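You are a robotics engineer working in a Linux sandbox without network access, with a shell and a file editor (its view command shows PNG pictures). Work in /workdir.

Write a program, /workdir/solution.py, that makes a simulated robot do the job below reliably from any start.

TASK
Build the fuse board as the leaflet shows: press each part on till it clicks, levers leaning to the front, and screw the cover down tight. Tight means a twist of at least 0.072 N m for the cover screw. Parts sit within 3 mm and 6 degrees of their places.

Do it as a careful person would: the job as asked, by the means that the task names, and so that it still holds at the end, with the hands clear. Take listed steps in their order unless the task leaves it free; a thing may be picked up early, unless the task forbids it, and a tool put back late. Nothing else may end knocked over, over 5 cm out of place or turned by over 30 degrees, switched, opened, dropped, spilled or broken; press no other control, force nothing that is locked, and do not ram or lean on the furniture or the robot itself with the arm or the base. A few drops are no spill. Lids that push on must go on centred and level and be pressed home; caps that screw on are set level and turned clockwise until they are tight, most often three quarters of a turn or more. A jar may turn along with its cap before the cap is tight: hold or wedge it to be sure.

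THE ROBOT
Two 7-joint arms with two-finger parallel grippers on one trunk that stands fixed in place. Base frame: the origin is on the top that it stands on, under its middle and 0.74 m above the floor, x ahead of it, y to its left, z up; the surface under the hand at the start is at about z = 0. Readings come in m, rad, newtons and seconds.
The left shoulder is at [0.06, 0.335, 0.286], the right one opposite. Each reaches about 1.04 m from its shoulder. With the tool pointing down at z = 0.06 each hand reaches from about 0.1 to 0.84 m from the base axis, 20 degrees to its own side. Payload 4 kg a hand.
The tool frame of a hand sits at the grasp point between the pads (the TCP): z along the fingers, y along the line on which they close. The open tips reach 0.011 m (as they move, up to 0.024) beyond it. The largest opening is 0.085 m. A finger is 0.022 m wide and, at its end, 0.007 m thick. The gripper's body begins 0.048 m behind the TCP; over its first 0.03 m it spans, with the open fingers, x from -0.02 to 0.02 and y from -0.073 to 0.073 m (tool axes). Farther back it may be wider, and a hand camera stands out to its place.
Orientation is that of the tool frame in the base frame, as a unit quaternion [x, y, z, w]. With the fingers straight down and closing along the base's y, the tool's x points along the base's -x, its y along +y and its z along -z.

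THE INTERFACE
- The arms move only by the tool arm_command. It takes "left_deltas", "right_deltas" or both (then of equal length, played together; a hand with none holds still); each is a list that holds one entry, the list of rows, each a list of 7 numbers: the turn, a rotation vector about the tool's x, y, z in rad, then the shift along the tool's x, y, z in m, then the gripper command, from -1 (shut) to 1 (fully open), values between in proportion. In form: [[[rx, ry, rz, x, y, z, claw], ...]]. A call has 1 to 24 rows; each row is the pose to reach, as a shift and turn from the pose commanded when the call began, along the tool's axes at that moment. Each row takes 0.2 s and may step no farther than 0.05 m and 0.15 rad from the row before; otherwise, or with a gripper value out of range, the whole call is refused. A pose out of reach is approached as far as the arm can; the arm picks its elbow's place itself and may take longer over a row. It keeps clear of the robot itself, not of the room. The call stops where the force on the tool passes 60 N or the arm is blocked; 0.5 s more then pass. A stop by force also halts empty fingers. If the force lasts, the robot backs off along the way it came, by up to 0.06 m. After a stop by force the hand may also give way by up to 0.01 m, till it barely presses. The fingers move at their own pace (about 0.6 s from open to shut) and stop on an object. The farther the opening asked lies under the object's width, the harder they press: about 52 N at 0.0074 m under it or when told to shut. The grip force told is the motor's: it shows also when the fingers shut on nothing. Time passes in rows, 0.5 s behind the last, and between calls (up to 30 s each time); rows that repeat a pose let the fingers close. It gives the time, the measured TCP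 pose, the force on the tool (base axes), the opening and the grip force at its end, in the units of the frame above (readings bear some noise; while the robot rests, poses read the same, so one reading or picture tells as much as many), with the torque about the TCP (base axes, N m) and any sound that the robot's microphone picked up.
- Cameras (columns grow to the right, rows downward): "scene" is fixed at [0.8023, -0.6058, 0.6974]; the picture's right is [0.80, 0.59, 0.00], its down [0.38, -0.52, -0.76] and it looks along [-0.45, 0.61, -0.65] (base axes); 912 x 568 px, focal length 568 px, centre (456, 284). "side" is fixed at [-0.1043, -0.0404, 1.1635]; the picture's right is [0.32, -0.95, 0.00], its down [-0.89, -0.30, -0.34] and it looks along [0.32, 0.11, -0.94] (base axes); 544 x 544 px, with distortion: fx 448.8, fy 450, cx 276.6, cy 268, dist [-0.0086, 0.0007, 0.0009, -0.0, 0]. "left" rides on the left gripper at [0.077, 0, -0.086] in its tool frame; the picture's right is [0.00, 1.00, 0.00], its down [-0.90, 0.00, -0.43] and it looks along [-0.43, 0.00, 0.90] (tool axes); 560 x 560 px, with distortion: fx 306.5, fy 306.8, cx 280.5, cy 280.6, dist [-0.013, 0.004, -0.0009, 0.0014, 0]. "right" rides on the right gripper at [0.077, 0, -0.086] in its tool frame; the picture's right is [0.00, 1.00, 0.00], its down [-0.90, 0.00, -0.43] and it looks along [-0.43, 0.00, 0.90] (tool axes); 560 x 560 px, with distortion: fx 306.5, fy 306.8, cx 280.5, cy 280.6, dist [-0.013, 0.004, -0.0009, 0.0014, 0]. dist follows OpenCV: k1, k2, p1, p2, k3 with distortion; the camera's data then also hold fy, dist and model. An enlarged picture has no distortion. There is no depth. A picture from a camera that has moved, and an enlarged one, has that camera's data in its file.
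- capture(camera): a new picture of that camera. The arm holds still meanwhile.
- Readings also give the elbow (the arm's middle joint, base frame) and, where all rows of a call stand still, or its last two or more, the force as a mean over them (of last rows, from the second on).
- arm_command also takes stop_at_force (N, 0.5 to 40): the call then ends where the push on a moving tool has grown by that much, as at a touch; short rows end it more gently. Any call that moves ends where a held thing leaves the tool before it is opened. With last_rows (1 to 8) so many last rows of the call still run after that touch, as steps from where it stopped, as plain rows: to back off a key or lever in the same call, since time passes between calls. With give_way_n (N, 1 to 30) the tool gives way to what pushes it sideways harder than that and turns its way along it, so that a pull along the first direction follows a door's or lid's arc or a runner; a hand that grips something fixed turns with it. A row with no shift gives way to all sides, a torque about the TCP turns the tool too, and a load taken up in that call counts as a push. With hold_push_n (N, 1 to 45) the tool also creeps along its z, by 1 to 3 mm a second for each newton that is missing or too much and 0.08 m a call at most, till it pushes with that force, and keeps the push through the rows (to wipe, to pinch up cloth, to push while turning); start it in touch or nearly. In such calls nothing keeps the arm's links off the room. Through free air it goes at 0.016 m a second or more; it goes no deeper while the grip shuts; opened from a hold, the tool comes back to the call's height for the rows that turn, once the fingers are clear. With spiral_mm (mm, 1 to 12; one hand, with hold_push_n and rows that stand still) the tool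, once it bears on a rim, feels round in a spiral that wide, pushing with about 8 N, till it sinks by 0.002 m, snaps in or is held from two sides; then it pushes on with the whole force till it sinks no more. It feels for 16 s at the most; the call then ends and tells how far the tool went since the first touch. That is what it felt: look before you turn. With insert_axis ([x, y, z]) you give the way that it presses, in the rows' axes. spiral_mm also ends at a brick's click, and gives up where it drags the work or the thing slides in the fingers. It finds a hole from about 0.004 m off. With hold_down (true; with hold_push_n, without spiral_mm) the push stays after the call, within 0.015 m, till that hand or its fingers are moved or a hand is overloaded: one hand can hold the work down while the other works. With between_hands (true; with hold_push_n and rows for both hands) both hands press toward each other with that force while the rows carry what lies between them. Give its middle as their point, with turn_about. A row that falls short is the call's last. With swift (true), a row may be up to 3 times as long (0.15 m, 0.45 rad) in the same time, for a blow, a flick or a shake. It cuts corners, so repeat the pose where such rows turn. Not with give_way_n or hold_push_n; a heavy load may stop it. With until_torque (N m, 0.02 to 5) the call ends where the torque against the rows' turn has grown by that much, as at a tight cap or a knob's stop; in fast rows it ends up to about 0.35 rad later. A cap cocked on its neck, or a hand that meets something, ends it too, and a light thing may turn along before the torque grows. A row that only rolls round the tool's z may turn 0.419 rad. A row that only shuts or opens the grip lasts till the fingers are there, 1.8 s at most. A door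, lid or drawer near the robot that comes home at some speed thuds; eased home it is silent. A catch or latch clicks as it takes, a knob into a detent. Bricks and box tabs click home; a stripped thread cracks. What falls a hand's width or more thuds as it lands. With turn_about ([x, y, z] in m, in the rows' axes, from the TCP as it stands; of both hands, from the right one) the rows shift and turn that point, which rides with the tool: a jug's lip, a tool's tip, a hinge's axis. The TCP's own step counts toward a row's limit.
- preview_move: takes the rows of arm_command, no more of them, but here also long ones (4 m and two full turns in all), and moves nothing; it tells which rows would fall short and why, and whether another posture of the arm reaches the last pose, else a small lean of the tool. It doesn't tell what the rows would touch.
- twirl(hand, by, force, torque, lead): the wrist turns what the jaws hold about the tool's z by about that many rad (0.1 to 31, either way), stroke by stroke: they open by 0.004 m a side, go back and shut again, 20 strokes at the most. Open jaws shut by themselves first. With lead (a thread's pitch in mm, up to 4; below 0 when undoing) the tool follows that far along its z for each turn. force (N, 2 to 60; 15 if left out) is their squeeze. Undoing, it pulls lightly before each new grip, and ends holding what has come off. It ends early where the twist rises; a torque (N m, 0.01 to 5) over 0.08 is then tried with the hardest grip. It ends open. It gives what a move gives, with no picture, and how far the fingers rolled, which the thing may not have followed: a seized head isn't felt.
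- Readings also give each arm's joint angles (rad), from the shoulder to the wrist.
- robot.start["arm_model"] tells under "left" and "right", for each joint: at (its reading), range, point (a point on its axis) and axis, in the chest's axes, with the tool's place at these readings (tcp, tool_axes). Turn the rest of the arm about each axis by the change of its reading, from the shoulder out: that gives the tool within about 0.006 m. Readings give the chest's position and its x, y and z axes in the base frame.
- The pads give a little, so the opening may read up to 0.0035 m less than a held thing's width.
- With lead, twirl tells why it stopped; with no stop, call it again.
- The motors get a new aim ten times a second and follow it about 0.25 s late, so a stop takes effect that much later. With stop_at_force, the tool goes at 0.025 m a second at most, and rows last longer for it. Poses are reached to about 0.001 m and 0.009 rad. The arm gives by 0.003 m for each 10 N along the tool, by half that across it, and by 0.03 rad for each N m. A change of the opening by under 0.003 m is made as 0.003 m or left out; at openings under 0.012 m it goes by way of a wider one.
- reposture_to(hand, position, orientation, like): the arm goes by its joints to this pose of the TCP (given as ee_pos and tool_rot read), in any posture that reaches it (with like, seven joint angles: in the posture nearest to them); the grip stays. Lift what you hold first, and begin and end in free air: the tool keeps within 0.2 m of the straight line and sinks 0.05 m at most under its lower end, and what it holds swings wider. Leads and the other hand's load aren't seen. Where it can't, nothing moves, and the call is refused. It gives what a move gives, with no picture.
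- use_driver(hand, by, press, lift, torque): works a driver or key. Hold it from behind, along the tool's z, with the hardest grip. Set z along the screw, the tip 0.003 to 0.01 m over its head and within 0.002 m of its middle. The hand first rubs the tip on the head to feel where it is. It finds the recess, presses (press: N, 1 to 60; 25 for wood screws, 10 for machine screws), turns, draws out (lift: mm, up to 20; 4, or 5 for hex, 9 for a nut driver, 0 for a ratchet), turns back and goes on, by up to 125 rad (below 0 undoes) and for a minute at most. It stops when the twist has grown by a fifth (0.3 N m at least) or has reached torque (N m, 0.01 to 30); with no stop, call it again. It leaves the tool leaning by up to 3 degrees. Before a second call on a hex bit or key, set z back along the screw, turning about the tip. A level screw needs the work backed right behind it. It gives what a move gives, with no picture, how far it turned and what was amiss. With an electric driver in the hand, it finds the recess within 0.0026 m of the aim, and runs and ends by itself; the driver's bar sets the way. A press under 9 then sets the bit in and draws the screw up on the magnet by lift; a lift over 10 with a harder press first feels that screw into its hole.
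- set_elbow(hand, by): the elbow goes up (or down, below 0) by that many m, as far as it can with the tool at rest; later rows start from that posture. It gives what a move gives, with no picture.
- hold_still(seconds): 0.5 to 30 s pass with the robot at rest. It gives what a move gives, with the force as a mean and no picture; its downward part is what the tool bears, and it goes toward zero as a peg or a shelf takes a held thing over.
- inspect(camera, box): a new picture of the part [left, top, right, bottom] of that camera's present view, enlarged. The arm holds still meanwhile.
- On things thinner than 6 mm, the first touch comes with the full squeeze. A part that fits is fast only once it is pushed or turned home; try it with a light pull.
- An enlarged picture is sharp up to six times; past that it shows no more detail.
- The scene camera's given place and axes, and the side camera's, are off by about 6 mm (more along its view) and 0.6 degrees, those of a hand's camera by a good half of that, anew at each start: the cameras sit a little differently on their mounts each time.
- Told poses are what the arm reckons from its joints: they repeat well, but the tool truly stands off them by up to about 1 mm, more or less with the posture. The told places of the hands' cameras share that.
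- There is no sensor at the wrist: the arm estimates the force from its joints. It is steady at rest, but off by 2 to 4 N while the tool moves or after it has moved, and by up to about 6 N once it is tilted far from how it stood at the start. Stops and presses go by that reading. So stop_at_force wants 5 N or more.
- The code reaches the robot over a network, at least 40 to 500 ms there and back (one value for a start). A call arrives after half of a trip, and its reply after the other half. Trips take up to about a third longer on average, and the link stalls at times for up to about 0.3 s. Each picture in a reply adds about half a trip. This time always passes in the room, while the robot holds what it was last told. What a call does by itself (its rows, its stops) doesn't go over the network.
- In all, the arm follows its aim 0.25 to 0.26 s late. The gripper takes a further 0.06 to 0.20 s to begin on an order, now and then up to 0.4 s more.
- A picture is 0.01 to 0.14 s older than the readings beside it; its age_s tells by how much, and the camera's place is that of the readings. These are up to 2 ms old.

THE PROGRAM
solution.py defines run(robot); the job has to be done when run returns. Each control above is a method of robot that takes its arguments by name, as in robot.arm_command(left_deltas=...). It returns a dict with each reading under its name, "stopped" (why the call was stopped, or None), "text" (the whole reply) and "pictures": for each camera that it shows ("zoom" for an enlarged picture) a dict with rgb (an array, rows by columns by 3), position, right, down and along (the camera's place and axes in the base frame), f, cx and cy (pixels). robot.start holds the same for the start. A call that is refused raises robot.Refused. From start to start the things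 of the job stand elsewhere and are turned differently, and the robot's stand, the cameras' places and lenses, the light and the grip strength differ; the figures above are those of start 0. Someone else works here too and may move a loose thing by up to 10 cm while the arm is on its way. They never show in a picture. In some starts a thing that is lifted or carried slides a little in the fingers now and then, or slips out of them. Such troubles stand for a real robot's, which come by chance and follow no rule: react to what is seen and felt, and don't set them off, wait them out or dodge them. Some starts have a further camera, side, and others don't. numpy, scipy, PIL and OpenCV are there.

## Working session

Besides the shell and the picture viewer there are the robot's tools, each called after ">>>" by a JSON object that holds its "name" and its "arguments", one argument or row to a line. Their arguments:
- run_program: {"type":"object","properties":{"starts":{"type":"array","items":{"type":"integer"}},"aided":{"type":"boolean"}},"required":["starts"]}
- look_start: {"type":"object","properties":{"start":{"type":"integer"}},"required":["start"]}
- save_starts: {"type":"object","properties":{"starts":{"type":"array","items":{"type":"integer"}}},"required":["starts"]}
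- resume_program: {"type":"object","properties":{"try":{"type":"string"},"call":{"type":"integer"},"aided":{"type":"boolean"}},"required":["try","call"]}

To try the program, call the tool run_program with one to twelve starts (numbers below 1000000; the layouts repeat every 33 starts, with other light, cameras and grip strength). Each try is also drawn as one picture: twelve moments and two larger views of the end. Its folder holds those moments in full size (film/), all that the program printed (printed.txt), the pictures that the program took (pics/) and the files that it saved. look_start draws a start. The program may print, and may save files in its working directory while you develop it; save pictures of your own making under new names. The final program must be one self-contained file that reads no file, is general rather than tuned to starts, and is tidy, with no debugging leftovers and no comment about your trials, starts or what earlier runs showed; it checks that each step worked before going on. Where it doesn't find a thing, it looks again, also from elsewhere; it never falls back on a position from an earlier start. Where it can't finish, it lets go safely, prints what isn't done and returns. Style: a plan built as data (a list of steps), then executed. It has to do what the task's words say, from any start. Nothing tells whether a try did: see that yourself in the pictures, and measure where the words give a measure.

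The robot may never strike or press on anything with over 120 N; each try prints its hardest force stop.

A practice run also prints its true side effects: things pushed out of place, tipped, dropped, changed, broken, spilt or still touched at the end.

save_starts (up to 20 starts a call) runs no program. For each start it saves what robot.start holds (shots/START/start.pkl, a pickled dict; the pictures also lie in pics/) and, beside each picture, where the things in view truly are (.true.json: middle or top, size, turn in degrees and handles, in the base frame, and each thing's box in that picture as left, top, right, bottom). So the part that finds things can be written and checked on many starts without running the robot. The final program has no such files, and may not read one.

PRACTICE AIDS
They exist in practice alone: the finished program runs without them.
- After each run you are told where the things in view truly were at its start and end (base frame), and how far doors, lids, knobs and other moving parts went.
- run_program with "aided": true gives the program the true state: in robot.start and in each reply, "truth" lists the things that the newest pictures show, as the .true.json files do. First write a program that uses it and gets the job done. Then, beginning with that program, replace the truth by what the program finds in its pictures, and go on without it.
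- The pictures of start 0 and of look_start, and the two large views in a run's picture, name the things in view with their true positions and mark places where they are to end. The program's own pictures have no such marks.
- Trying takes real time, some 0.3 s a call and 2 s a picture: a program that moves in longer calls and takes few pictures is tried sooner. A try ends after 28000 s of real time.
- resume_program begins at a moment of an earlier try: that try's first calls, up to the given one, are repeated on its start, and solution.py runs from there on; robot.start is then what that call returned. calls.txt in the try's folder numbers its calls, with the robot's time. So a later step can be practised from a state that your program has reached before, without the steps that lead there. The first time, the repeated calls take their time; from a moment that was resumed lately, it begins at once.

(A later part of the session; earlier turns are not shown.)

```bash
cd /workdir && cat src/g_planner.py
```

```text
# ---------------------------------------------------------------- planning

HOVER = 0.06                        # how far above a grip the hand arrives and leaves
STANDOFF = 0.075                    # the same, along the tool, where two hands meet
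SNUG, ROOMY = 1.0 * MM, 18 * MM
SETBACK = 1.0                       # what it costs to go again where things went wrong
DETOUR = 2.5                        # what it costs to change the grip on the way
DRAG = 0.05                         # how far a thing is drawn out of a tight corner
SLACK = 7                           # mm by which the fingers open to let go in a tight place
MEETING_ROOM = np.array([[0.28, -0.2, 0.16], [0.5, 0.2, 0.36]])


@dataclass
class Berth:
    """Where a thing is to go."""
    poses: list                     # any of these will do
    way: np.ndarray                 # the offsets from it by which the thing comes, from the top down
    lean: float                     # how far the tool may lean there
    roll: float = 0.0               # how far the thing has to be turned there; one that isn't turned is let go
    spares: list = ()               # poses to fall back on where the thing doesn't sit in the hand quite as planned

    def path(self, at, grip):
        """The tool's poses as it brings the thing to one of the berth's."""
        rolled = [at @ turn(-Z * angle) @ grip.pose for angle in np.arange(0.25, self.roll + 0.25, 0.25)]
        return np.array([*through([pose(offset) @ at @ grip.pose for offset in (*self.way, np.zeros(3))]), *rolled])


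@dataclass
class Meeting:
    pose: np.ndarray                # of the thing, in the air
    grip: Grip                      # of the hand that takes it


def through(corners, step=0.012):
    return np.concatenate([corners[:1], *(line(A, B, step) for A, B in itertools.pairwise(corners))])


def from_above(tool):
    """Whether the fingers point down enough, and shut level enough, to work on the bench."""
    return tool[2, 2] < -0.4 and abs(tool[2, 1]) < 0.4


def workable(rest, grip):
    """Whether a grip suits a thing that lies on the bench in a certain way."""
    return from_above(tool := rest @ grip.pose) and gripper_shape(grip.width).lowest(tool) > 0


def resting_grip(thing, grip):
    """Whether a thing in a grip can be set down in one of the ways in which it usually lies."""
    return any(from_above(rest @ grip.pose) for rest in thing.rests)


def descent(tool):
    return through([raised(tool, HOVER), tool])


def advance(tool):
    return through([tool @ shift(z=-STANDOFF), tool])


def sweep(chain, knots):
    """The tool's poses, half a row apart, as the joints go evenly from knot to knot and pause at each."""
    poses, shares = [], np.linspace(0, 1, 60)
    for a, b in itertools.pairwise(knots):
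        dense = chain.tool(a + shares[:, None] * (b - a))
        shifts = np.linalg.norm(np.diff(dense[:, :3, 3], axis=0), axis=1) / ROW_SHIFT
        turns = np.linalg.norm(np.diff(dense[:, :3, :3], axis=0), axis=(1, 2)) / math.sqrt(2) / ROW_TURN
        progress = np.cumsum([0, *np.maximum(shifts, turns) + 1e-9])
        even = np.interp(np.linspace(0, progress[-1], 2 * math.ceil(progress[-1]) + 1)[1:], progress, shares)
        poses += list(chain.tool(a + np.append(even, [1, 1])[:, None] * (b - a)))
    return np.array(poses)


def straight(corners):
    """The same along straight lines."""
    poses = []
    for A, B in itertools.pairwise(corners):
        count = 2 * len(line(A, B, ROW_SHIFT, ROW_TURN))
        poses += [between(A, B, min(1, (i + 1) / count)) for i in range(count + 2)]
    return np.array(poses)


class Planner:
    """Knows what stands where, and finds grips, places and routes that touch nothing."""

    def __init__(self, arms, box, things, fixtures):
        self.arms, self.box, self.things, self.fixtures = arms, box, things, fixtures
        self.floor = 0.0            # the hands stay above it
        self.bench = None           # the sides of an area that is known to be bench
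        self.care = 1.0             # the share of the usual distances that is kept; less where nothing else will do
        self.padding = PADDING      # round the other arm, for routes
        self.random = np.random.default_rng(0)

    def other(self, arm):
        return self.arms[1 - self.arms.index(arm)]

    def bodies(self, *without):
        return self.fixtures + [(thing.bulk or thing.shape, thing.pose) for thing in self.things
                                if thing.pose is not None and thing not in without and not (thing.nest and thing.nest[0] in without)]

    def room(self, shape, poses, bodies, limit):
        return np.minimum(shape.clearance(poses, bodies, limit), shape.lowest(poses) - self.floor)

    @staticmethod
    def links_clear(arm, postures, bodies, room):
        """Whether the links keep clear of the bodies, and the hand and wrist of their own arm."""
        foot, (upper, frames), fore, wrist = arm.links(postures)
        gaps = [shape.clearance(at, bodies, room) for shape, at in ((upper, frames), fore, wrist)] + [wrist[0].lowest(wrist[1])]
        for shape, at in (wrist, (gripper_shape(60), arm.chain.tool(postures))):
            gaps += [shape.clearance(at, [foot], room), shape.clearance(np.linalg.inv(frames) @ at, [(upper, np.eye(4))], room)]
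        return np.min(gaps) >= room

    def stance(self, arm, path, bodies, easy=False):
        """Postures in which the arm can go along a short path, or None. Easy ones are well away from the joints' ends."""
        postures, costs = (values[0] for values in arm.chain.postures(path[:1]))
        for k in np.argsort(costs)[:1 if easy else 5]:
            if np.isfinite(costs[k]) and (along := arm.chain.follow(arm.chain.settle(postures[k], path[0]), path)) is not None:
                if arm.chain.room(along).min() > 0.3 * easy and self.links_clear(arm, along[[0, -1]], bodies, 20 * MM * self.care):
                    return along
        return None

    def reaches(self, arm, path, *without, busy=(), easy=False):
        """Whether an arm can go along a short path, with the other one parked or where it is busy."""
        other = self.other(arm)
        busy = busy or other.links(other.parked, PADDING)
        return gripper_shape(60).clearance(path[[0, -1]], busy, ROOMY).min() > 10 * MM * self.care \
            and self.stance(arm, path, self.bodies(*without) + busy, easy) is not None

    @staticmethod
    def ranked(arm, tools, costs):
        """The reachable ones of many tool poses as (cost, index), the easiest first."""
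        if not len(tools):
            return []
        costs = costs + arm.chain.postures(tools)[1].min(1) + 2.5 * (1 + tools[:, 2, 2])
        for T, cost in arm.shunned:
            costs[(np.abs(tools - T)[:, :2, 3].max(1) < 0.03) & (np.abs(tools - T)[:, :3, :3].max((1, 2)) < 0.3)] += cost
        return [(costs[k], k) for k in np.argsort(costs) if np.isfinite(costs[k])]

    # ------------------------------------------------------------ taking and setting down

    def fits(self, arm, thing, at, grip):
        """What it costs, for want of room or of strength, to take or leave a thing at a pose; infinite where it can't be done."""
        tool, bodies = at @ grip.pose, self.bodies(thing)
        wide, shut, path = gripper_shape(grip.ready), gripper_shape(grip.width), descent(tool)
        doubt = 2 * SNUG if grip is arm.grip and not thing.small else 0        # of a grip that has been measured
        if min(shut.lowest(tool), wide.lowest(tool), wide.clearance(path, [(thing.shape, at)], 2 * SNUG).min() + doubt) < SNUG:
            return math.inf
        room = min(wide.clearance(path, bodies, ROOMY).min(), shut.clearance(tool[None], bodies, ROOMY).min())
        if room < SNUG * (1 if thing.small else 2.5 * self.care) or not self.reaches(arm, path, thing):
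            return math.inf
        return 0.6 * (1 - room / ROOMY) ** 2 + arm.chain.burden(tool, thing.mass)

    def everyway(self, thing):
        """All (arm, grip, cost) that there are for a thing."""
        return [(arm, grip, grip.cost) for arm in self.arms for grip in thing.grips]

    def holds(self, thing, at, choices):
        """Those of the (arm, grip, cost) that can take a thing at a pose, about the best first."""
        queue = []
        for arm in self.arms:
            own = [(grip, cost) for who, grip, cost in choices if who is arm and from_above(at @ grip.pose)]
            tools = at @ np.array([grip.pose for grip, _ in own]).reshape(-1, 4, 4)
            queue += [(cost, id(arm), k, False, arm, own[k][0]) for cost, k in self.ranked(arm, tools, [cost for _, cost in own])]
        while queue:
            queue.sort()
            cost, *order, checked, arm, grip = queue.pop(0)
            if checked:
                yield arm, grip, cost
            elif np.isfinite(extra := self.fits(arm, thing, at, grip)):
                queue.append((cost + extra, *order, True, arm, grip))

    def docking(self, arm, thing, grip, berth):
        """The cost of bringing a thing in a grip to its berth, and the pose it then has; None where it can't be done."""
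        targets = np.array([T for T in berth.poses if (T @ grip.pose)[2, 2] < -math.cos(berth.lean)]).reshape(-1, 4, 4)
        bodies = self.bodies(thing)
        for cost, k in self.ranked(arm, targets @ grip.pose, 0.0):
            tool, path = targets[k] @ grip.pose, berth.path(targets[k], grip)
            if self.room(gripper_shape(grip.width), path, bodies, SNUG).min() < SNUG:
                continue
            if not berth.roll and self.room(gripper_shape(grip.width + SLACK), descent(tool), bodies, SNUG).min() < SNUG:
                continue
            if self.reaches(arm, path, thing, easy=berth.roll > 0):
                return cost + 5 * (1 + tool[2, 2]), targets[k]
        return None

    def finishers(self, thing, berth):
        """All (arm, grip, cost) with which a thing can go to its berth."""
        return [(arm, grip, grip.cost + found[0]) for arm in self.arms for grip in thing.grips
                if (found := self.docking(arm, thing, grip, berth))]

    def spots(self, thing, rest):
        """Free poses on the bench, as an array."""
        near = self.bodies(thing) + [arm.links(arm.q)[0] for arm in self.arms]
        places = grid(*(np.arange(low, high, 0.035) for low, high in BENCH.T), [0])
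        places = places[(places[:, :2] @ self.bench[:, :2].T + self.bench[:, 2]).max(1) < 0]
        places = places[np.min([shape.distance(apply(inv(T), places + 0.01 * Z)) for shape, T in near], axis=0) > 0.04]
        poses = np.array([pose(place) @ spun @ rest for place in places for spun in ROUND[::2]]).reshape(-1, 4, 4)
        corners = grid(*zip(thing.shape.low, thing.shape.high)) @ poses[:, :2, :3].transpose(0, 2, 1) + poses[:, None, :2, 3]
        return poses[(corners @ self.bench[:, :2].T + self.bench[:, 2]).max((1, 2)) < 0]

    def stopover(self, arm, thing, grip, takers, reserved=()):
        """A free pose on the bench, outside reserved room, at which an arm can leave a thing for one of the takers; or None."""
        poses, costs, bodies = [], [], [*self.bodies(thing), *reserved]
        for rest in thing.rests:
            able = sorted((t for t in takers if workable(rest, t[1])), key=lambda t: t[2] + 2.5 * (rest @ t[1].pose)[2, 2])
            if able and workable(rest, grip):
                poses += list(spots := self.spots(thing, rest))
                costs += list(np.min([who.chain.postures(spots @ theirs.pose)[1].min(1) + cost for taker in self.arms
                                      for who, theirs, cost in [t for t in able if t[0] is taker][:2]], axis=0))
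        poses = np.array(poses).reshape(-1, 4, 4)
        costs = np.add(costs, 1.5 * np.linalg.norm(poses[:, :2, 3] - thing.pose[:2, 3], axis=1))
        free = (poses[k] for _, k in self.ranked(arm, poses @ grip.pose, costs)
                if thing.shape.clearance(poses[k:k + 1], bodies, 0.025)[0] >= 0.025)
        return next((at for at in itertools.islice(free, 150)
                     if self.fits(arm, thing, at, grip) < 0.1 and next(self.holds(thing, at, takers), None)), None)

    def clearings(self, arm):
        """Poses of the tool, just above the bench, with room all round for what it holds; first the place that it came from."""
        thing, hand, bodies = arm.load, gripper_shape(FULL_OPENING), self.bodies(arm.load)
        tips = gripper_shape(arm.grip.width)
        places = self.spots(thing, UPRIGHT)
        if thing.seen:
            origin = apply(thing.seen.pose, thing.shape.middle) * (1, 1, 0)
            if np.linalg.norm(thing.middle[:2] - origin[:2]) < 0.03:
                yield raised(arm.pose, 3 * MM - tips.lowest(arm.pose))
            places = np.concatenate([places, pose(origin) @ np.array([turn(Z * yaw_of(thing.seen.pose)) @ spun for spun in ROUND[::6]])])
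        tools = raised(places @ turn(X * math.pi), tips.high[2] + 3 * MM)
        ranks = self.ranked(arm, tools, 3 * np.linalg.norm(tools[:, :2, 3] - arm.pose[:2, 3], axis=1))
        for margin, (_, k) in itertools.product((0.04, 0.008), ranks):
            load = tools[k] @ inv(arm.grip.pose)
            load = raised(load, -thing.shape.lowest(load))
            if min(2 * hand.clearance(tools[k:k + 1], bodies, margin)[0], thing.shape.clearance(load[None], bodies, margin)[0]) >= margin:
                if self.reaches(arm, descent(tools[k]), thing):
                    yield tools[k]

    def passers(self, thing, finishers):
        """All (arm, grip, cost) with which a thing can be set down for one of the finishers; failing those, handed to one."""
        rests = [rest for rest in thing.rests if any(workable(rest, grip) for _, grip, _ in finishers)]
        return [hold for hold in self.everyway(thing) if any(workable(rest, hold[1]) for rest in rests)] \
            or [(arm, grip, cost) for arm, grip, cost in self.everyway(thing)
                if any(who is not arm and self.compatible(grip, theirs, 4 * SNUG) for who, theirs, _ in finishers)]

    @staticmethod
    def compatible(one, two, room):
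        """Whether each of two hands can come to its grip on a thing, and leave it, while the other one holds."""
        gaps = (gripper_shape(moving.ready).clearance(advance(moving.pose), [(gripper_shape(still.width), still.pose)], room)
                for moving, still in ((one, two), (two, one)))
        return all(along.min() >= room for along in gaps)

    def meeting(self, giver, thing, grip, takers):
        """How the other arm can take a thing over in the air in one of the takers' grips; or None."""
        taker, hand = self.other(giver), gripper_shape(grip.ready)
        options = [(theirs, cost) for who, theirs, cost in sorted(takers, key=lambda t: t[2])
                   if who is taker and self.compatible(grip, theirs, 4 * SNUG)][:4]
        if thing.small or not options:
            return None
        count, bodies = 1500, self.bodies(thing)
        poses = np.tile(np.eye(4), (count, 1, 1))
        poses[:, :3, :3], poses[:, :3, 3] = Rotation.random(count, self.random).as_matrix(), self.random.uniform(*MEETING_ROOM, (count, 3))
        poses = poses @ pose(-thing.shape.middle)
        poses = poses[(poses @ grip.pose)[:, 2, 2] < -0.1]
        costs = giver.chain.postures(poses @ grip.pose)[1].min(1) + 2.5 * (poses @ grip.pose)[:, 2, 2] + 3 * poses[:, 2, 3]
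        costs += self.box.shape.beyond(apply(inv(self.box.pose), poses[:, :3, 3] * (1, 1, 0))) < 0.04
        ranks = sorted((cost, k, i) for i, (theirs, own) in enumerate(options)
                       for cost, k in self.ranked(taker, poses @ theirs.pose, costs + own))
        for _, k, i in ranks[:60]:
            theirs = options[i][0]
            leaving, coming = advance(poses[k] @ grip.pose)[::-1], advance(poses[k] @ theirs.pose)
            if min(self.room(shape, at, bodies, 0.04).min() for shape, at in
                   ((hand, leaving), (gripper_shape(theirs.ready), coming), (thing.shape, poses[k:k + 1]))) < 0.04:
                continue
            if (along := self.stance(giver, leaving, bodies + [(gripper_shape(theirs.width), coming[-1])])) is not None:
                if self.stance(taker, coming, bodies + giver.links(along[0], PADDING) + [(hand, leaving[0])]) is not None:
                    return Meeting(poses[k], theirs)
        return None

    def first_holds(self, thing, finishers):
        """Arms and grips to take a thing with, the best first: those that can finish, or pass it on to one that can."""
        direct = list(itertools.islice(self.holds(thing, thing.pose, finishers), 4))
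        every = (self.holds(thing, thing.pose, [(arm, grip, grip.cost + DETOUR) for grip in thing.grips]) for arm in self.arms)
        hopeless = []
        for arm, grip, cost in heapq.merge(*(itertools.islice(holds, 6) for holds in every), key=lambda hold: hold[2]):
            while direct and direct[0][2] < cost + DETOUR / 2:
                yield direct.pop(0)[:2]
            if self.meeting(arm, thing, grip, finishers) or self.stopover(arm, thing, grip, finishers) is not None:
                yield arm, grip
            else:
                hopeless.append((arm, grip))
        yield from [hold[:2] for hold in direct] + hopeless

    def blockers(self, thing):
        """Loose parts that keep the hands from a thing, alone or with a second one; each with the room that a hand needs there."""
        parts = [other for other in self.things
                 if other.loose and other.part and not other.small and other is not thing and other.pose is not None]
        near = sorted(parts, key=lambda other: np.linalg.norm(other.middle - thing.middle) - other.shape.radius)[:4]
        for gone in (*itertools.combinations(near, 1), *itertools.permutations(near, 2)):
            without = copy(self)
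            without.things = [kept for kept in self.things if kept not in gone]
            for _, grip, _ in itertools.islice(without.holds(thing, thing.pose, self.everyway(thing)), 1):
                yield gone[0], [(gripper_shape(FULL_OPENING), thing.pose @ grip.pose)]

    def drags(self, thing):
        """Ways to draw a thing out of a corner with shut fingertips on its top, the easiest first: (arm, the tool's path)."""
        tips, shape, skin = gripper_shape(0), thing.shape, apply(thing.pose, thing.shape.skin)
        bodies, ways = self.bodies(thing) + [arm.links(arm.q, PADDING)[0] for arm in self.arms], DRAG * ROUND[:, :3, 0]
        overhang = ((thing.middle + ways)[:, :2] @ self.bench[:, :2].T + self.bench[:, 2]).max(1).clip(0)
        way = ways[np.argmax(shape.clearance(np.array([pose(each) @ thing.pose for each in ways]), bodies, DRAG) - overhang)]
        length, tools, costs = (shape.high - shape.middle) * np.eye(3)[np.argmax(shape.high - shape.low)], [], []
        for share, lean, spun in itertools.product((0, -0.9, 0.9), (0, 20, 40), ROUND[::2]):
            spot = apply(thing.pose, shape.middle + share * length)
            reach = np.linalg.norm((skin - spot)[:, :2], axis=1)
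            tool = pose(spot) @ turn(unit(np.cross(Z, way)) * lean * DEG) @ spun @ turn(X * math.pi) @ shift(z=-tips.high[2])
            tools.append(raised(tool, skin[reach < reach.min() + 8 * MM, 2].max() - tips.lowest(tool)))
            costs.append(abs(share))
        for _, i, k in sorted((cost, i, k) for i, arm in enumerate(self.arms) for cost, k in self.ranked(arm, np.array(tools), costs)):
            arm, path = self.arms[i], through([raised(tools[k], HOVER), tools[k], pose(way) @ tools[k]])
            busy = self.other(arm).links(self.other(arm).parked, PADDING)
            if tips.clearance(path, bodies + busy, 3 * SNUG).min() >= 3 * SNUG and self.stance(arm, path, bodies + busy) is not None:
                yield arm, path

    # ------------------------------------------------------------ routes

    def route(self, arm, goal, then=()):
        """Rows that take the tool to goal in a posture from which it can go on along then; or None."""
        chain, hand = arm.chain, gripper_shape(round(max(arm.opening, arm.claw)))
        moving = [(hand, np.eye(4))] + ([(arm.load.shape, inv(arm.grip.pose))] if arm.load else [])
        bodies = self.bodies(arm.load) + self.other(arm).bodies(self.padding)
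        postures, costs = (values[0] for values in chain.postures(goal[None]))
        order = np.argsort(costs + 0.04 * ((postures - arm.q) ** 2).sum(1))
        ends = (chain.settle(postures[k], goal) for k in order if np.isfinite(costs[k]))
        ends = list(itertools.islice((end for end in ends if chain.follow(end, np.array([goal, *then])) is not None), 3))

        def above(T, level):
            """The pose, if any, straight above T at which all that moves is as high as level."""
            short = level - min(shape.lowest(T @ at) for shape, at in moving)
            return [raised(T, short)] if short > 0.01 else []

        def lifted(q, level, aside=(0, 0)):
            for T in above(chain.tool(q), level):
                along = chain.follow(q, line(chain.tool(q), shift(*aside) @ T, 0.04))
                yield q - 0.3 * np.eye(7)[1] * chain.signs if along is None else along[-1]

        def candidates():
            for level in (0.0, 0.13, 0.2, 0.3, 0.44):
                yield straight([arm.pose, *above(arm.pose, level), *above(goal, level), goal])
                for end in ends:
                    yield sweep(chain, [arm.q, *lifted(arm.q, level), *lifted(end, level), end])
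            for end in ends * 20:
                first, last = (lifted(q, self.random.uniform(0.1, 0.35), self.random.normal(0, 0.06, 2)) for q in (arm.q, end))
                detour = [(arm.q + end + arm.parked) / 3 + self.random.normal(0, 0.4, 7)][:self.random.integers(2)]
                yield sweep(chain, [arm.q, *first, *detour, *last, end])

        def crowding(path):
            """A cost for passing close to things; infinite where it is too close."""
            rooms = np.min([self.room(shape, path @ at, bodies, ROOMY) for shape, at in moving], axis=0)
            wanted = np.minimum(*(min(room, 4 * MM) - 2 * MM + 0.2 * np.linalg.norm((path - T)[:, :3] * (0.05, 0.05, 0.05, 1), axis=(1, 2))
                                  for T, room in ((arm.pose, rooms[0]), (goal, max(rooms[-1], 0)))))
            if np.any(rooms < np.minimum(wanted, wanted / 2).clip(max=6 * MM)):
                return math.inf
            return 3 * (np.minimum(wanted, ROOMY) - rooms).max().clip(0) / ROOMY

        best, least = None, math.inf
        for tried, path in enumerate(candidates()):
            if least < costs.min() + 0.5 + 0.05 * tried:
                break
            cost = 0.003 * len(path) + crowding(path)
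            if cost < least and (along := chain.follow(arm.q, np.array([*path, *then]))) is not None:
                if (cost := cost + chain.strain(along[len(path) - 1])) < least and self.links_clear(arm, along[1::2], bodies, 8 * MM):
                    best, least = path[1::2], cost
        return best
```

```bash
cd /workdir && cat src/j_hands.py src/f_arm.py
```

```text
# ---------------------------------------------------------------- taking, passing on and setting down

LEAST_CARE = 0.4
TOUCH = 9                           # newtons by which the push grows when the hand meets something


class Hands:
    """Gets a thing into the grip that its berth calls for."""

    def __init__(self, planner, pilot, scout):
        self.planner, self.pilot, self.scout = planner, pilot, scout

    def holder(self, thing):
        return next((arm for arm in self.planner.arms if arm.load is thing), None)

    def arrive(self, arm, path, alone=True):
        """Brings the tool to the start of a short path that it has to follow next."""
        if not self.pilot.travel(arm, path[0], path, alone):
            raise Snag(f"no route for the {arm.side} arm")

    def see_load(self, arm):
        """Looks at what a hand holds. Gives the view, and whether the thing could be made out in it."""
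        thing, before = arm.load, arm.load.middle
        if not arm.grips(arm.grip):
            raise Snag(f"the {thing.name} is no longer held as it was")
        view = self.scout.look(arm)
        support = 1 if thing.small else self.scout.sense_load(arm, view)
        return view, support > (0.45 if np.linalg.norm(thing.middle - before) < 6 * MM else 0.58)

    def check_load(self, arm):
        """The same in free air, where a thing that can't be made out is laid down to be taken anew. Gives the view."""
        thing, (view, clear) = arm.load, self.see_load(arm)
        if not clear:
            arm.play([arm.pose] * 2)
            if arm.grips(arm.grip):
                self.lay_down(arm)
                self.scout.search(thing)
            raise Snag(f"the {thing.name} can't be made out in the hand")
        return view

    def approach(self, thing, holds):
        """Brings a hand over a thing for the first of the (arm, grip) that has a route, and gives that pair or None."""
        for arm, grip in itertools.islice(holds, 6):
            path, arm.claw = descent(thing.pose @ grip.pose), grip.ready
            if self.pilot.travel(arm, path[0], path):
                return arm, grip
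        return None

    def pick(self, thing, arm, grip):
        """Takes the thing over which the hand hovers."""
        for _ in range(3):
            before = thing.pose
            if not self.scout.respot(arm, thing):
                self.scout.search(thing)
            if thing.small and before[2, 2] * thing.pose[2, 2] > 0.99:      # on end, it is the same all round
                thing.pose = pose(thing.pose[:3, 3], before[:3, :3])
            distance, angle = gap(before, thing.pose)
            tool = thing.pose @ grip.pose
            if gap(arm.pose, raised(tool, HOVER))[0] > 0.02 or angle > 0.3 or self.planner.fits(arm, thing, thing.pose, grip) == math.inf:
                raise Snag(f"the {thing.name} is not as it was")
            arm.go(raised(tool, HOVER))
            if distance < 5 * MM:
                break
        if arm.feel(tool, TOUCH) and arm.pose[2, 3] > tool[2, 3] + 2.5 * MM:
            arm.go(raised(tool, HOVER))
            raise Snag(f"the hand met something over the {thing.name}")
        if thing.small and abs(thing.pose[2, 2]) < 0.5:                     # lying, it is so low that the fingertips have to touch down
            arm.feel(raised(tool, -2.5 * MM), 5, 1.2 * MM)
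        arm.set_claw(0)
        if not arm.grips(grip):
            width = arm.opening
            arm.set_claw(max(grip.ready, width + SLACK))
            arm.go(raised(tool, HOVER))
            self.scout.search(thing)
            raise Snag(f"the fingers shut to {width:.0f} mm at the {thing.name}")
        place = thing.pose
        arm.hold(thing, grip)
        if stopped := arm.play(line(arm.pose, raised(arm.pose, HOVER), 0.012)):
            if arm.grips(grip):
                arm.feel(tool, TOUCH)
                self.let_go(arm, grip.ready, place)
            raise Snag(f"the {thing.name} wasn't lifted: {stopped}")
        thing.nest, thing.home = None, place if thing.home is None else thing.home
        self.check_load(arm)

    def let_go(self, arm, opening, at):
        """Leaves the held thing at a pose, and rises clear of it."""
        thing = arm.load
        arm.hold(None, None)
        thing.pose = at
        arm.set_claw(opening)
        arm.rise(HOVER)

    def set_down(self, arm, at):
        """Sets the held thing on the bench."""
        thing = arm.load
        self.arrive(arm, descent(at @ arm.grip.pose))
        self.scout.review(self.check_load(arm), thing)
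        tool = at @ arm.grip.pose
        if not self.scout.vacant(thing, at) or gripper_shape(arm.grip.width).lowest(tool) < 0:
            raise Snag(f"the {thing.name} can't be set down as planned")
        arm.go(raised(tool, HOVER))
        resting = arm.force
        if not arm.feel(raised(tool, 6 * MM), TOUCH):
            arm.feel(raised(tool, -3 * MM), 5, 1.2 * MM)
        if arm.pose[2, 3] > tool[2, 3] + 5 * MM:
            arm.go(raised(tool, HOVER))
            raise Snag(f"something is under the {thing.name}")
        arm.ease(resting)
        self.let_go(arm, arm.grip.ready, at)
        if thing.small or not self.scout.respot(arm, thing):
            self.scout.search(thing)

    def sink(self, arm, tool):
        """Goes down toward a pose till what the hand holds touches something, and leaves it there."""
        resting = arm.force
        arm.feel(tool, 6)
        arm.ease(resting)
        self.let_go(arm, FULL_OPENING, arm.load.pose)

    def lay_down(self, arm):
        """Lowers what a hand holds, however it sits there, till it touches a free part of the bench, and lets go."""
        thing = arm.load
        for tool in itertools.islice(self.planner.clearings(arm), 5):
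            top = raised(tool, thing.shape.radius + HOVER)
            if np.allclose(tool[:2], arm.pose[:2]) or self.pilot.travel(arm, top, through([top, tool])):
                return self.sink(arm, tool)
        raise Stuck(f"there is no place to set the {thing.name} down")

    def hand_over(self, giver, meeting):
        thing, taker, grip = giver.load, self.planner.other(giver), meeting.grip
        self.arrive(giver, advance(meeting.pose @ giver.grip.pose)[::-1])
        taker.claw = grip.ready
        self.arrive(taker, advance(thing.pose @ grip.pose), alone=False)
        giver.play([giver.pose])
        self.check_load(giver)
        if not self.planner.compatible(giver.grip, grip, 2 * SNUG):
            raise Snag(f"the {thing.name} has slid too far to be handed over")
        frame, starts = pose(thing.middle, taker.pose[:3, :3]), steps(x=(-3.5, 0, 3.5), y=(-3, 0, 3))
        seen = best_fit(thing.shape, thing.pose, [self.scout.look(taker)], frame, np.repeat([1.5 * MM, 0.01], 3), starts, ())
        tool = seen.pose @ grip.pose
        taker.go(clear := tool @ shift(z=-STANDOFF))
        if not taker.feel(tool, TOUCH):
            taker.set_claw(0)
        if taker.claw or not taker.grips(grip):
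            taker.set_claw(grip.ready)
            taker.go(clear)
            raise Snag(f"the {taker.side} hand didn't get hold of the {thing.name}")
        giver.set_claw(giver.grip.ready)
        giver.hold(None, None)
        taker.hold(thing, grip)
        giver.go(giver.pose @ shift(z=-STANDOFF), 0.015)

    def make_way(self, thing):
        """Moves a part that keeps the hands from a thing to a free place. Tells whether there was one that could be moved."""
        planner = self.planner
        for blocker, reserved in planner.blockers(thing):
            everyway = planner.everyway(blocker)
            holds = ((arm, grip) for arm, grip, _ in itertools.islice(planner.holds(blocker, blocker.pose, everyway), 10)
                     if not resting_grip(blocker, grip) or planner.stopover(arm, blocker, grip, everyway, reserved) is not None)
            if hold := self.approach(blocker, holds):
                self.pick(blocker, *hold)
                self.put_aside(hold[0], reserved)
                return True
        return False

    def drag(self, thing):
        """Draws a part that lies on the bench out of a corner in which no grip has room."""
        for arm, path in itertools.islice(self.planner.drags(thing), 4):
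            arm.set_claw(0)
            if self.pilot.travel(arm, path[0], path):
                resting = arm.force
                if arm.feel(raised(arm.pose, -HOVER - 3 * MM), 5, 2 * MM):
                    arm.bear(4, resting)
                    arm.feel(pose((path[-1] - path[0])[:3, 3] * (1, 1, 0)) @ arm.pose, 2 * TOUCH)
                return arm.rise(HOVER)

    def put_aside(self, arm, reserved=()):
        planner, thing = self.planner, arm.load
        everyway = planner.everyway(thing)
        if not resting_grip(thing, arm.grip):
            if meeting := planner.meeting(arm, thing, arm.grip, [hold for hold in everyway if resting_grip(thing, hold[1])]):
                self.hand_over(arm, meeting)
                arm = planner.other(arm)
        if (at := planner.stopover(arm, thing, arm.grip, everyway, reserved)) is not None:
            return self.set_down(arm, at)
        self.lay_down(arm)
        self.scout.search(thing)

    def bring(self, thing, berth):
        """Ends with the thing held over its berth. Gives the arm, and the pose that the thing is to get."""
        planner = self.planner
        for arm in planner.arms:
            if arm.load not in (None, thing):
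                self.put_aside(arm)
        finishers, spare = planner.finishers(thing, berth), replace(berth, poses=berth.spares)
        for _ in range(12):
            if not (arm := self.holder(thing)):
                if hold := self.approach(thing, planner.first_holds(thing, finishers)):
                    self.pick(thing, *hold)
                elif not self.make_way(thing):
                    if planner.care == LEAST_CARE and thing.part and thing.shape.lowest(thing.pose) < 2 * MM:
                        self.drag(thing)
                    planner.care = max(planner.care - 0.3, LEAST_CARE)
                    self.scout.search(thing)
                    raise Snag(f"no way to take the {thing.name} is found")
            elif docking := planner.docking(arm, thing, arm.grip, berth) or planner.docking(arm, thing, arm.grip, spare):
                self.arrive(arm, berth.path(docking[1], arm.grip))
                self.check_load(arm)
                if planner.docking(arm, thing, arm.grip, replace(berth, poses=[docking[1]])):
                    return arm, docking[1]
            elif meeting := planner.meeting(arm, thing, arm.grip, finishers):
                self.hand_over(arm, meeting)
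            elif (at := planner.stopover(arm, thing, arm.grip, finishers)) is not None \
                    or (at := planner.stopover(arm, thing, arm.grip, planner.passers(thing, finishers))) is not None:
                self.set_down(arm, at)
            else:
                self.put_aside(arm)
        raise Snag(f"the {thing.name} doesn't get into a good grip")

    def take_stock(self):
        """After a snag: notes where it came, and finds out whether what was held still is."""
        for arm in self.planner.arms:
            if arm.errand is not None:
                arm.shunned.append((arm.errand, SETBACK))
        for arm in self.planner.arms:
            arm.play([arm.pose] * 2)
            if (thing := arm.load) and not arm.grips(arm.grip):
                if arm.opening > 3:
                    self.lay_down(arm)
                arm.hold(None, None)
                arm.set_claw(FULL_OPENING)
                self.scout.search(thing)
        for thing in self.planner.things:
            if thing.pose is None and self.planner.bench is not None:
                self.scout.search(thing)


# ---------------------------------------------------------------- one arm of the robot

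ROW_SHIFT, ROW_TURN = 0.042, 0.13
CALL_SHIFT, CALL_TURN = 0.45, 1.5   # beyond these, the rows of one call get too inexact
PARKED = np.array([12 * DEG, 0.25, 0, 1.0, 0, 1.3, 0])
PADDING, WIDE_PADDING = 12, 35      # mm round an arm's links, out of which the robot keeps its other arm: mostly, and at the most
GIVE = 0.3 * MM                     # how far the arm gives for each newton
FELL_SHORT = "it fell short"


class Snag(Exception):
    """Something went otherwise than planned; the step can be taken up again from how things now stand."""


class Balk(Snag):
    """The robot doesn't take an arm where it is sent."""


class Stuck(Exception):
    """The job can't be finished."""


class Arm:
    def __init__(self, robot, side):
        self.robot, self.side = robot, side
        start = robot.start
        self.chain = Chain(start["arm_model"][side], pose(start["chest position"], np.array(start["chest axes"]).T))
        self.shapes = {padding: link_shapes(self.chain, padding) for padding in (0, PADDING, WIDE_PADDING)}
        self.outward = np.sign(self.chain.shoulder[1])
        self.parked = PARKED * self.chain.signs * np.where(np.arange(7) == 0, self.outward, 1)
        self.mount = np.zeros(6)
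        self.load = self.grip = None
        self.errand, self.shunned = None, []    # where it was last sent; and (pose, cost) where that went wrong
        self.claw, self.heard = FULL_OPENING, ""
        self.read(start)
        self.lens = start["pictures"][side]
        axes = np.column_stack([self.lens[name] for name in ("right", "down", "along")])
        self.camera = inv(self.pose) @ pose(self.lens["position"], Rotation.from_matrix(axes).as_matrix())

    def read(self, reply):
        self.pose = pose(reply[self.side + "_ee_pos"], Rotation.from_quat(reply[self.side + "_tool_rot"]).as_matrix())
        self.q = np.array(reply[self.side + "_joint angles"])
        self.force, self.torque = np.array(reply[self.side + "_ft_force"]), np.array(reply[self.side + "_wrist_torque"])
        self.opening, self.squeeze = reply[self.side + "_opening"] / MM, reply[self.side + "_gripper_force"]
        self.heard += str(reply.get("heard") or "")
        if self.load:
            self.load.pose = self.pose @ inv(self.grip.pose)
        return reply

    def call(self, control, **arguments):
        try:
            return self.read(getattr(self.robot, control)(**arguments))
        except self.robot.Refused as refusal:
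            raise Snag(f"{control} was refused: {refusal}") from refusal

    def hold(self, thing, grip):
        self.load, self.grip = thing, grip
        if thing:
            thing.pose = self.pose @ inv(grip.pose)

    @property
    def pads(self):
        """The tool's frame, moved to where the pads hold."""
        return self.pose @ shift(z=(fingertip(self.grip.width) - 8) * MM)

    def grips(self, grip):
        """Whether the fingers press on something that is as wide as a grip."""
        return self.squeeze > 8 and -4.5 < self.opening - grip.width < 3

    def links(self, q, padding=0):
        """The arm's links as bodies, for one posture or for many."""
        frames = self.chain.links(q)
        return list(zip(self.shapes[padding], (np.eye(4), *(frames[..., joint, :, :] for joint in (1, 3, 5)))))

    def bodies(self, padding=0):
        return [(gripper_shape(round(np.clip(self.opening, 0, FULL_OPENING))), self.pose), *self.links(self.q, padding)]

    def step(self, steps, **options):
        """One call, with a row for each step from the present aim. Tells why it was stopped on the way, if it was."""
        rows = np.array([[*rotvec(step), *step[:3, 3], 2 * self.claw / FULL_OPENING - 1] for step in steps])
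        return self.call("arm_command", **{self.side + "_deltas": [rows.tolist()]}, **options)["stopped"]

    def play(self, poses, **options):
        """The same through any number of poses."""
        stopped, poses = None, list(poses)
        while poses and not stopped:
            poses[:1] = line(self.pose, poses[0], ROW_SHIFT + 3 * MM, ROW_TURN + 0.008)
            near = list(itertools.takewhile(lambda T: np.all(np.less(gap(self.pose, T), (CALL_SHIFT, CALL_TURN))), poses[:24]))
            stopped = self.step(inv(self.pose) @ np.array(near), **options)
            if not stopped and np.any(np.greater(gap(self.pose, near[-1]), (0.02, 0.1))):
                stopped = FELL_SHORT
            poses = poses[len(near):]
        return stopped

    def run(self, poses):
        """A move through free air, which has to arrive."""
        for rows in (poses, poses[-1:]):
            if stopped := self.play(rows):
                raise (Balk if stopped is FELL_SHORT else Snag)(f"the {self.side} arm was stopped: {stopped}")
            if np.all(np.less(gap(self.pose, poses[-1]), (4 * MM, 0.04))):
                return
        raise Balk(f"the {self.side} arm fell short")

    def jostled(self, resting):
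        """Whether something pushes the tool from the side."""
        return np.linalg.norm((self.force - resting)[:2]) > 5

    def trim(self, goal, resting):
        """Works off what the joints' friction leaves of a move, unless something is in the way."""
        for _ in range(4):
            if np.abs(self.pose - goal)[:2, 3].max() > 0.35 * MM and not self.jostled(resting):
                self.play([goal])

    def go(self, goal, step=0.025):
        self.run(line(self.pose, goal, step))

    def feel(self, goal, force, step=4 * MM):
        """Moves toward goal slowly. Tells whether the tool met something on the way."""
        return bool(self.play(line(self.pose, goal, step), stop_at_force=force))

    def bear(self, push, resting, place=None):
        """Shifts the aim so that the force on the tool, over what it read at rest, comes nearer to a push straight down on a place."""
        stray = 0 if place is None else (self.pose[:3, 3] - place) * (1, 1, 0)
        self.play([pose((self.force - resting - push * Z) * GIVE - 0.7 * stray) @ self.pose])

    def ease(self, resting):
        """Lets a downward push go, without leaving the place."""
        for _ in range(6):
            if self.force[2] - resting[2] > 4:
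                self.bear(0, resting)

    def seek(self, force, width):
        """Presses straight down, and feels round in a spiral where it doesn't sink."""
        self.play([self.pose] * 2, hold_push_n=force, spiral_mm=width, insert_axis=(-self.pose[2, :3]).tolist())

    def roll(self, angle, **options):
        """Turns the load clockwise about its own z, as seen from above."""
        angles = np.linspace(0, angle, math.ceil(abs(angle) / 0.14) + 1)[1:]
        return self.step([inv(self.grip.pose) @ turn(-Z * each) @ self.grip.pose for each in angles], **options)

    def rise(self, height):
        """Goes straight up, also from where it presses on something."""
        self.play(line(self.pose, raised(self.pose, height), 0.015))

    def set_claw(self, opening):
        self.claw = min(opening, FULL_OPENING)
        self.play([self.pose] * 2)

    def reposture(self, goal, posture):
        self.call("reposture_to", hand=self.side, position=goal[:3, 3].tolist(), like=posture.tolist(),
                  orientation=Rotation.from_matrix(goal[:3, :3]).as_quat().tolist())

    def picture(self, point=None, span=0.0):
        """A new picture of the hand's camera: whole, or enlarged to a span on each side of a point."""
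        if point is None:
            return self.robot.capture(camera=self.side)["pictures"][self.side]
        whole = View(self.lens, self.pose @ self.camera, self.mount)
        half = np.clip(span / whole.grain(point), whole.size / 12, whole.size / 2)
        middle = np.clip(whole.project(point), half, whole.size - half)
        return self.robot.inspect(camera=self.side, box=[round(v) for v in (*middle - half, *middle + half)])["pictures"]["zoom"]
```

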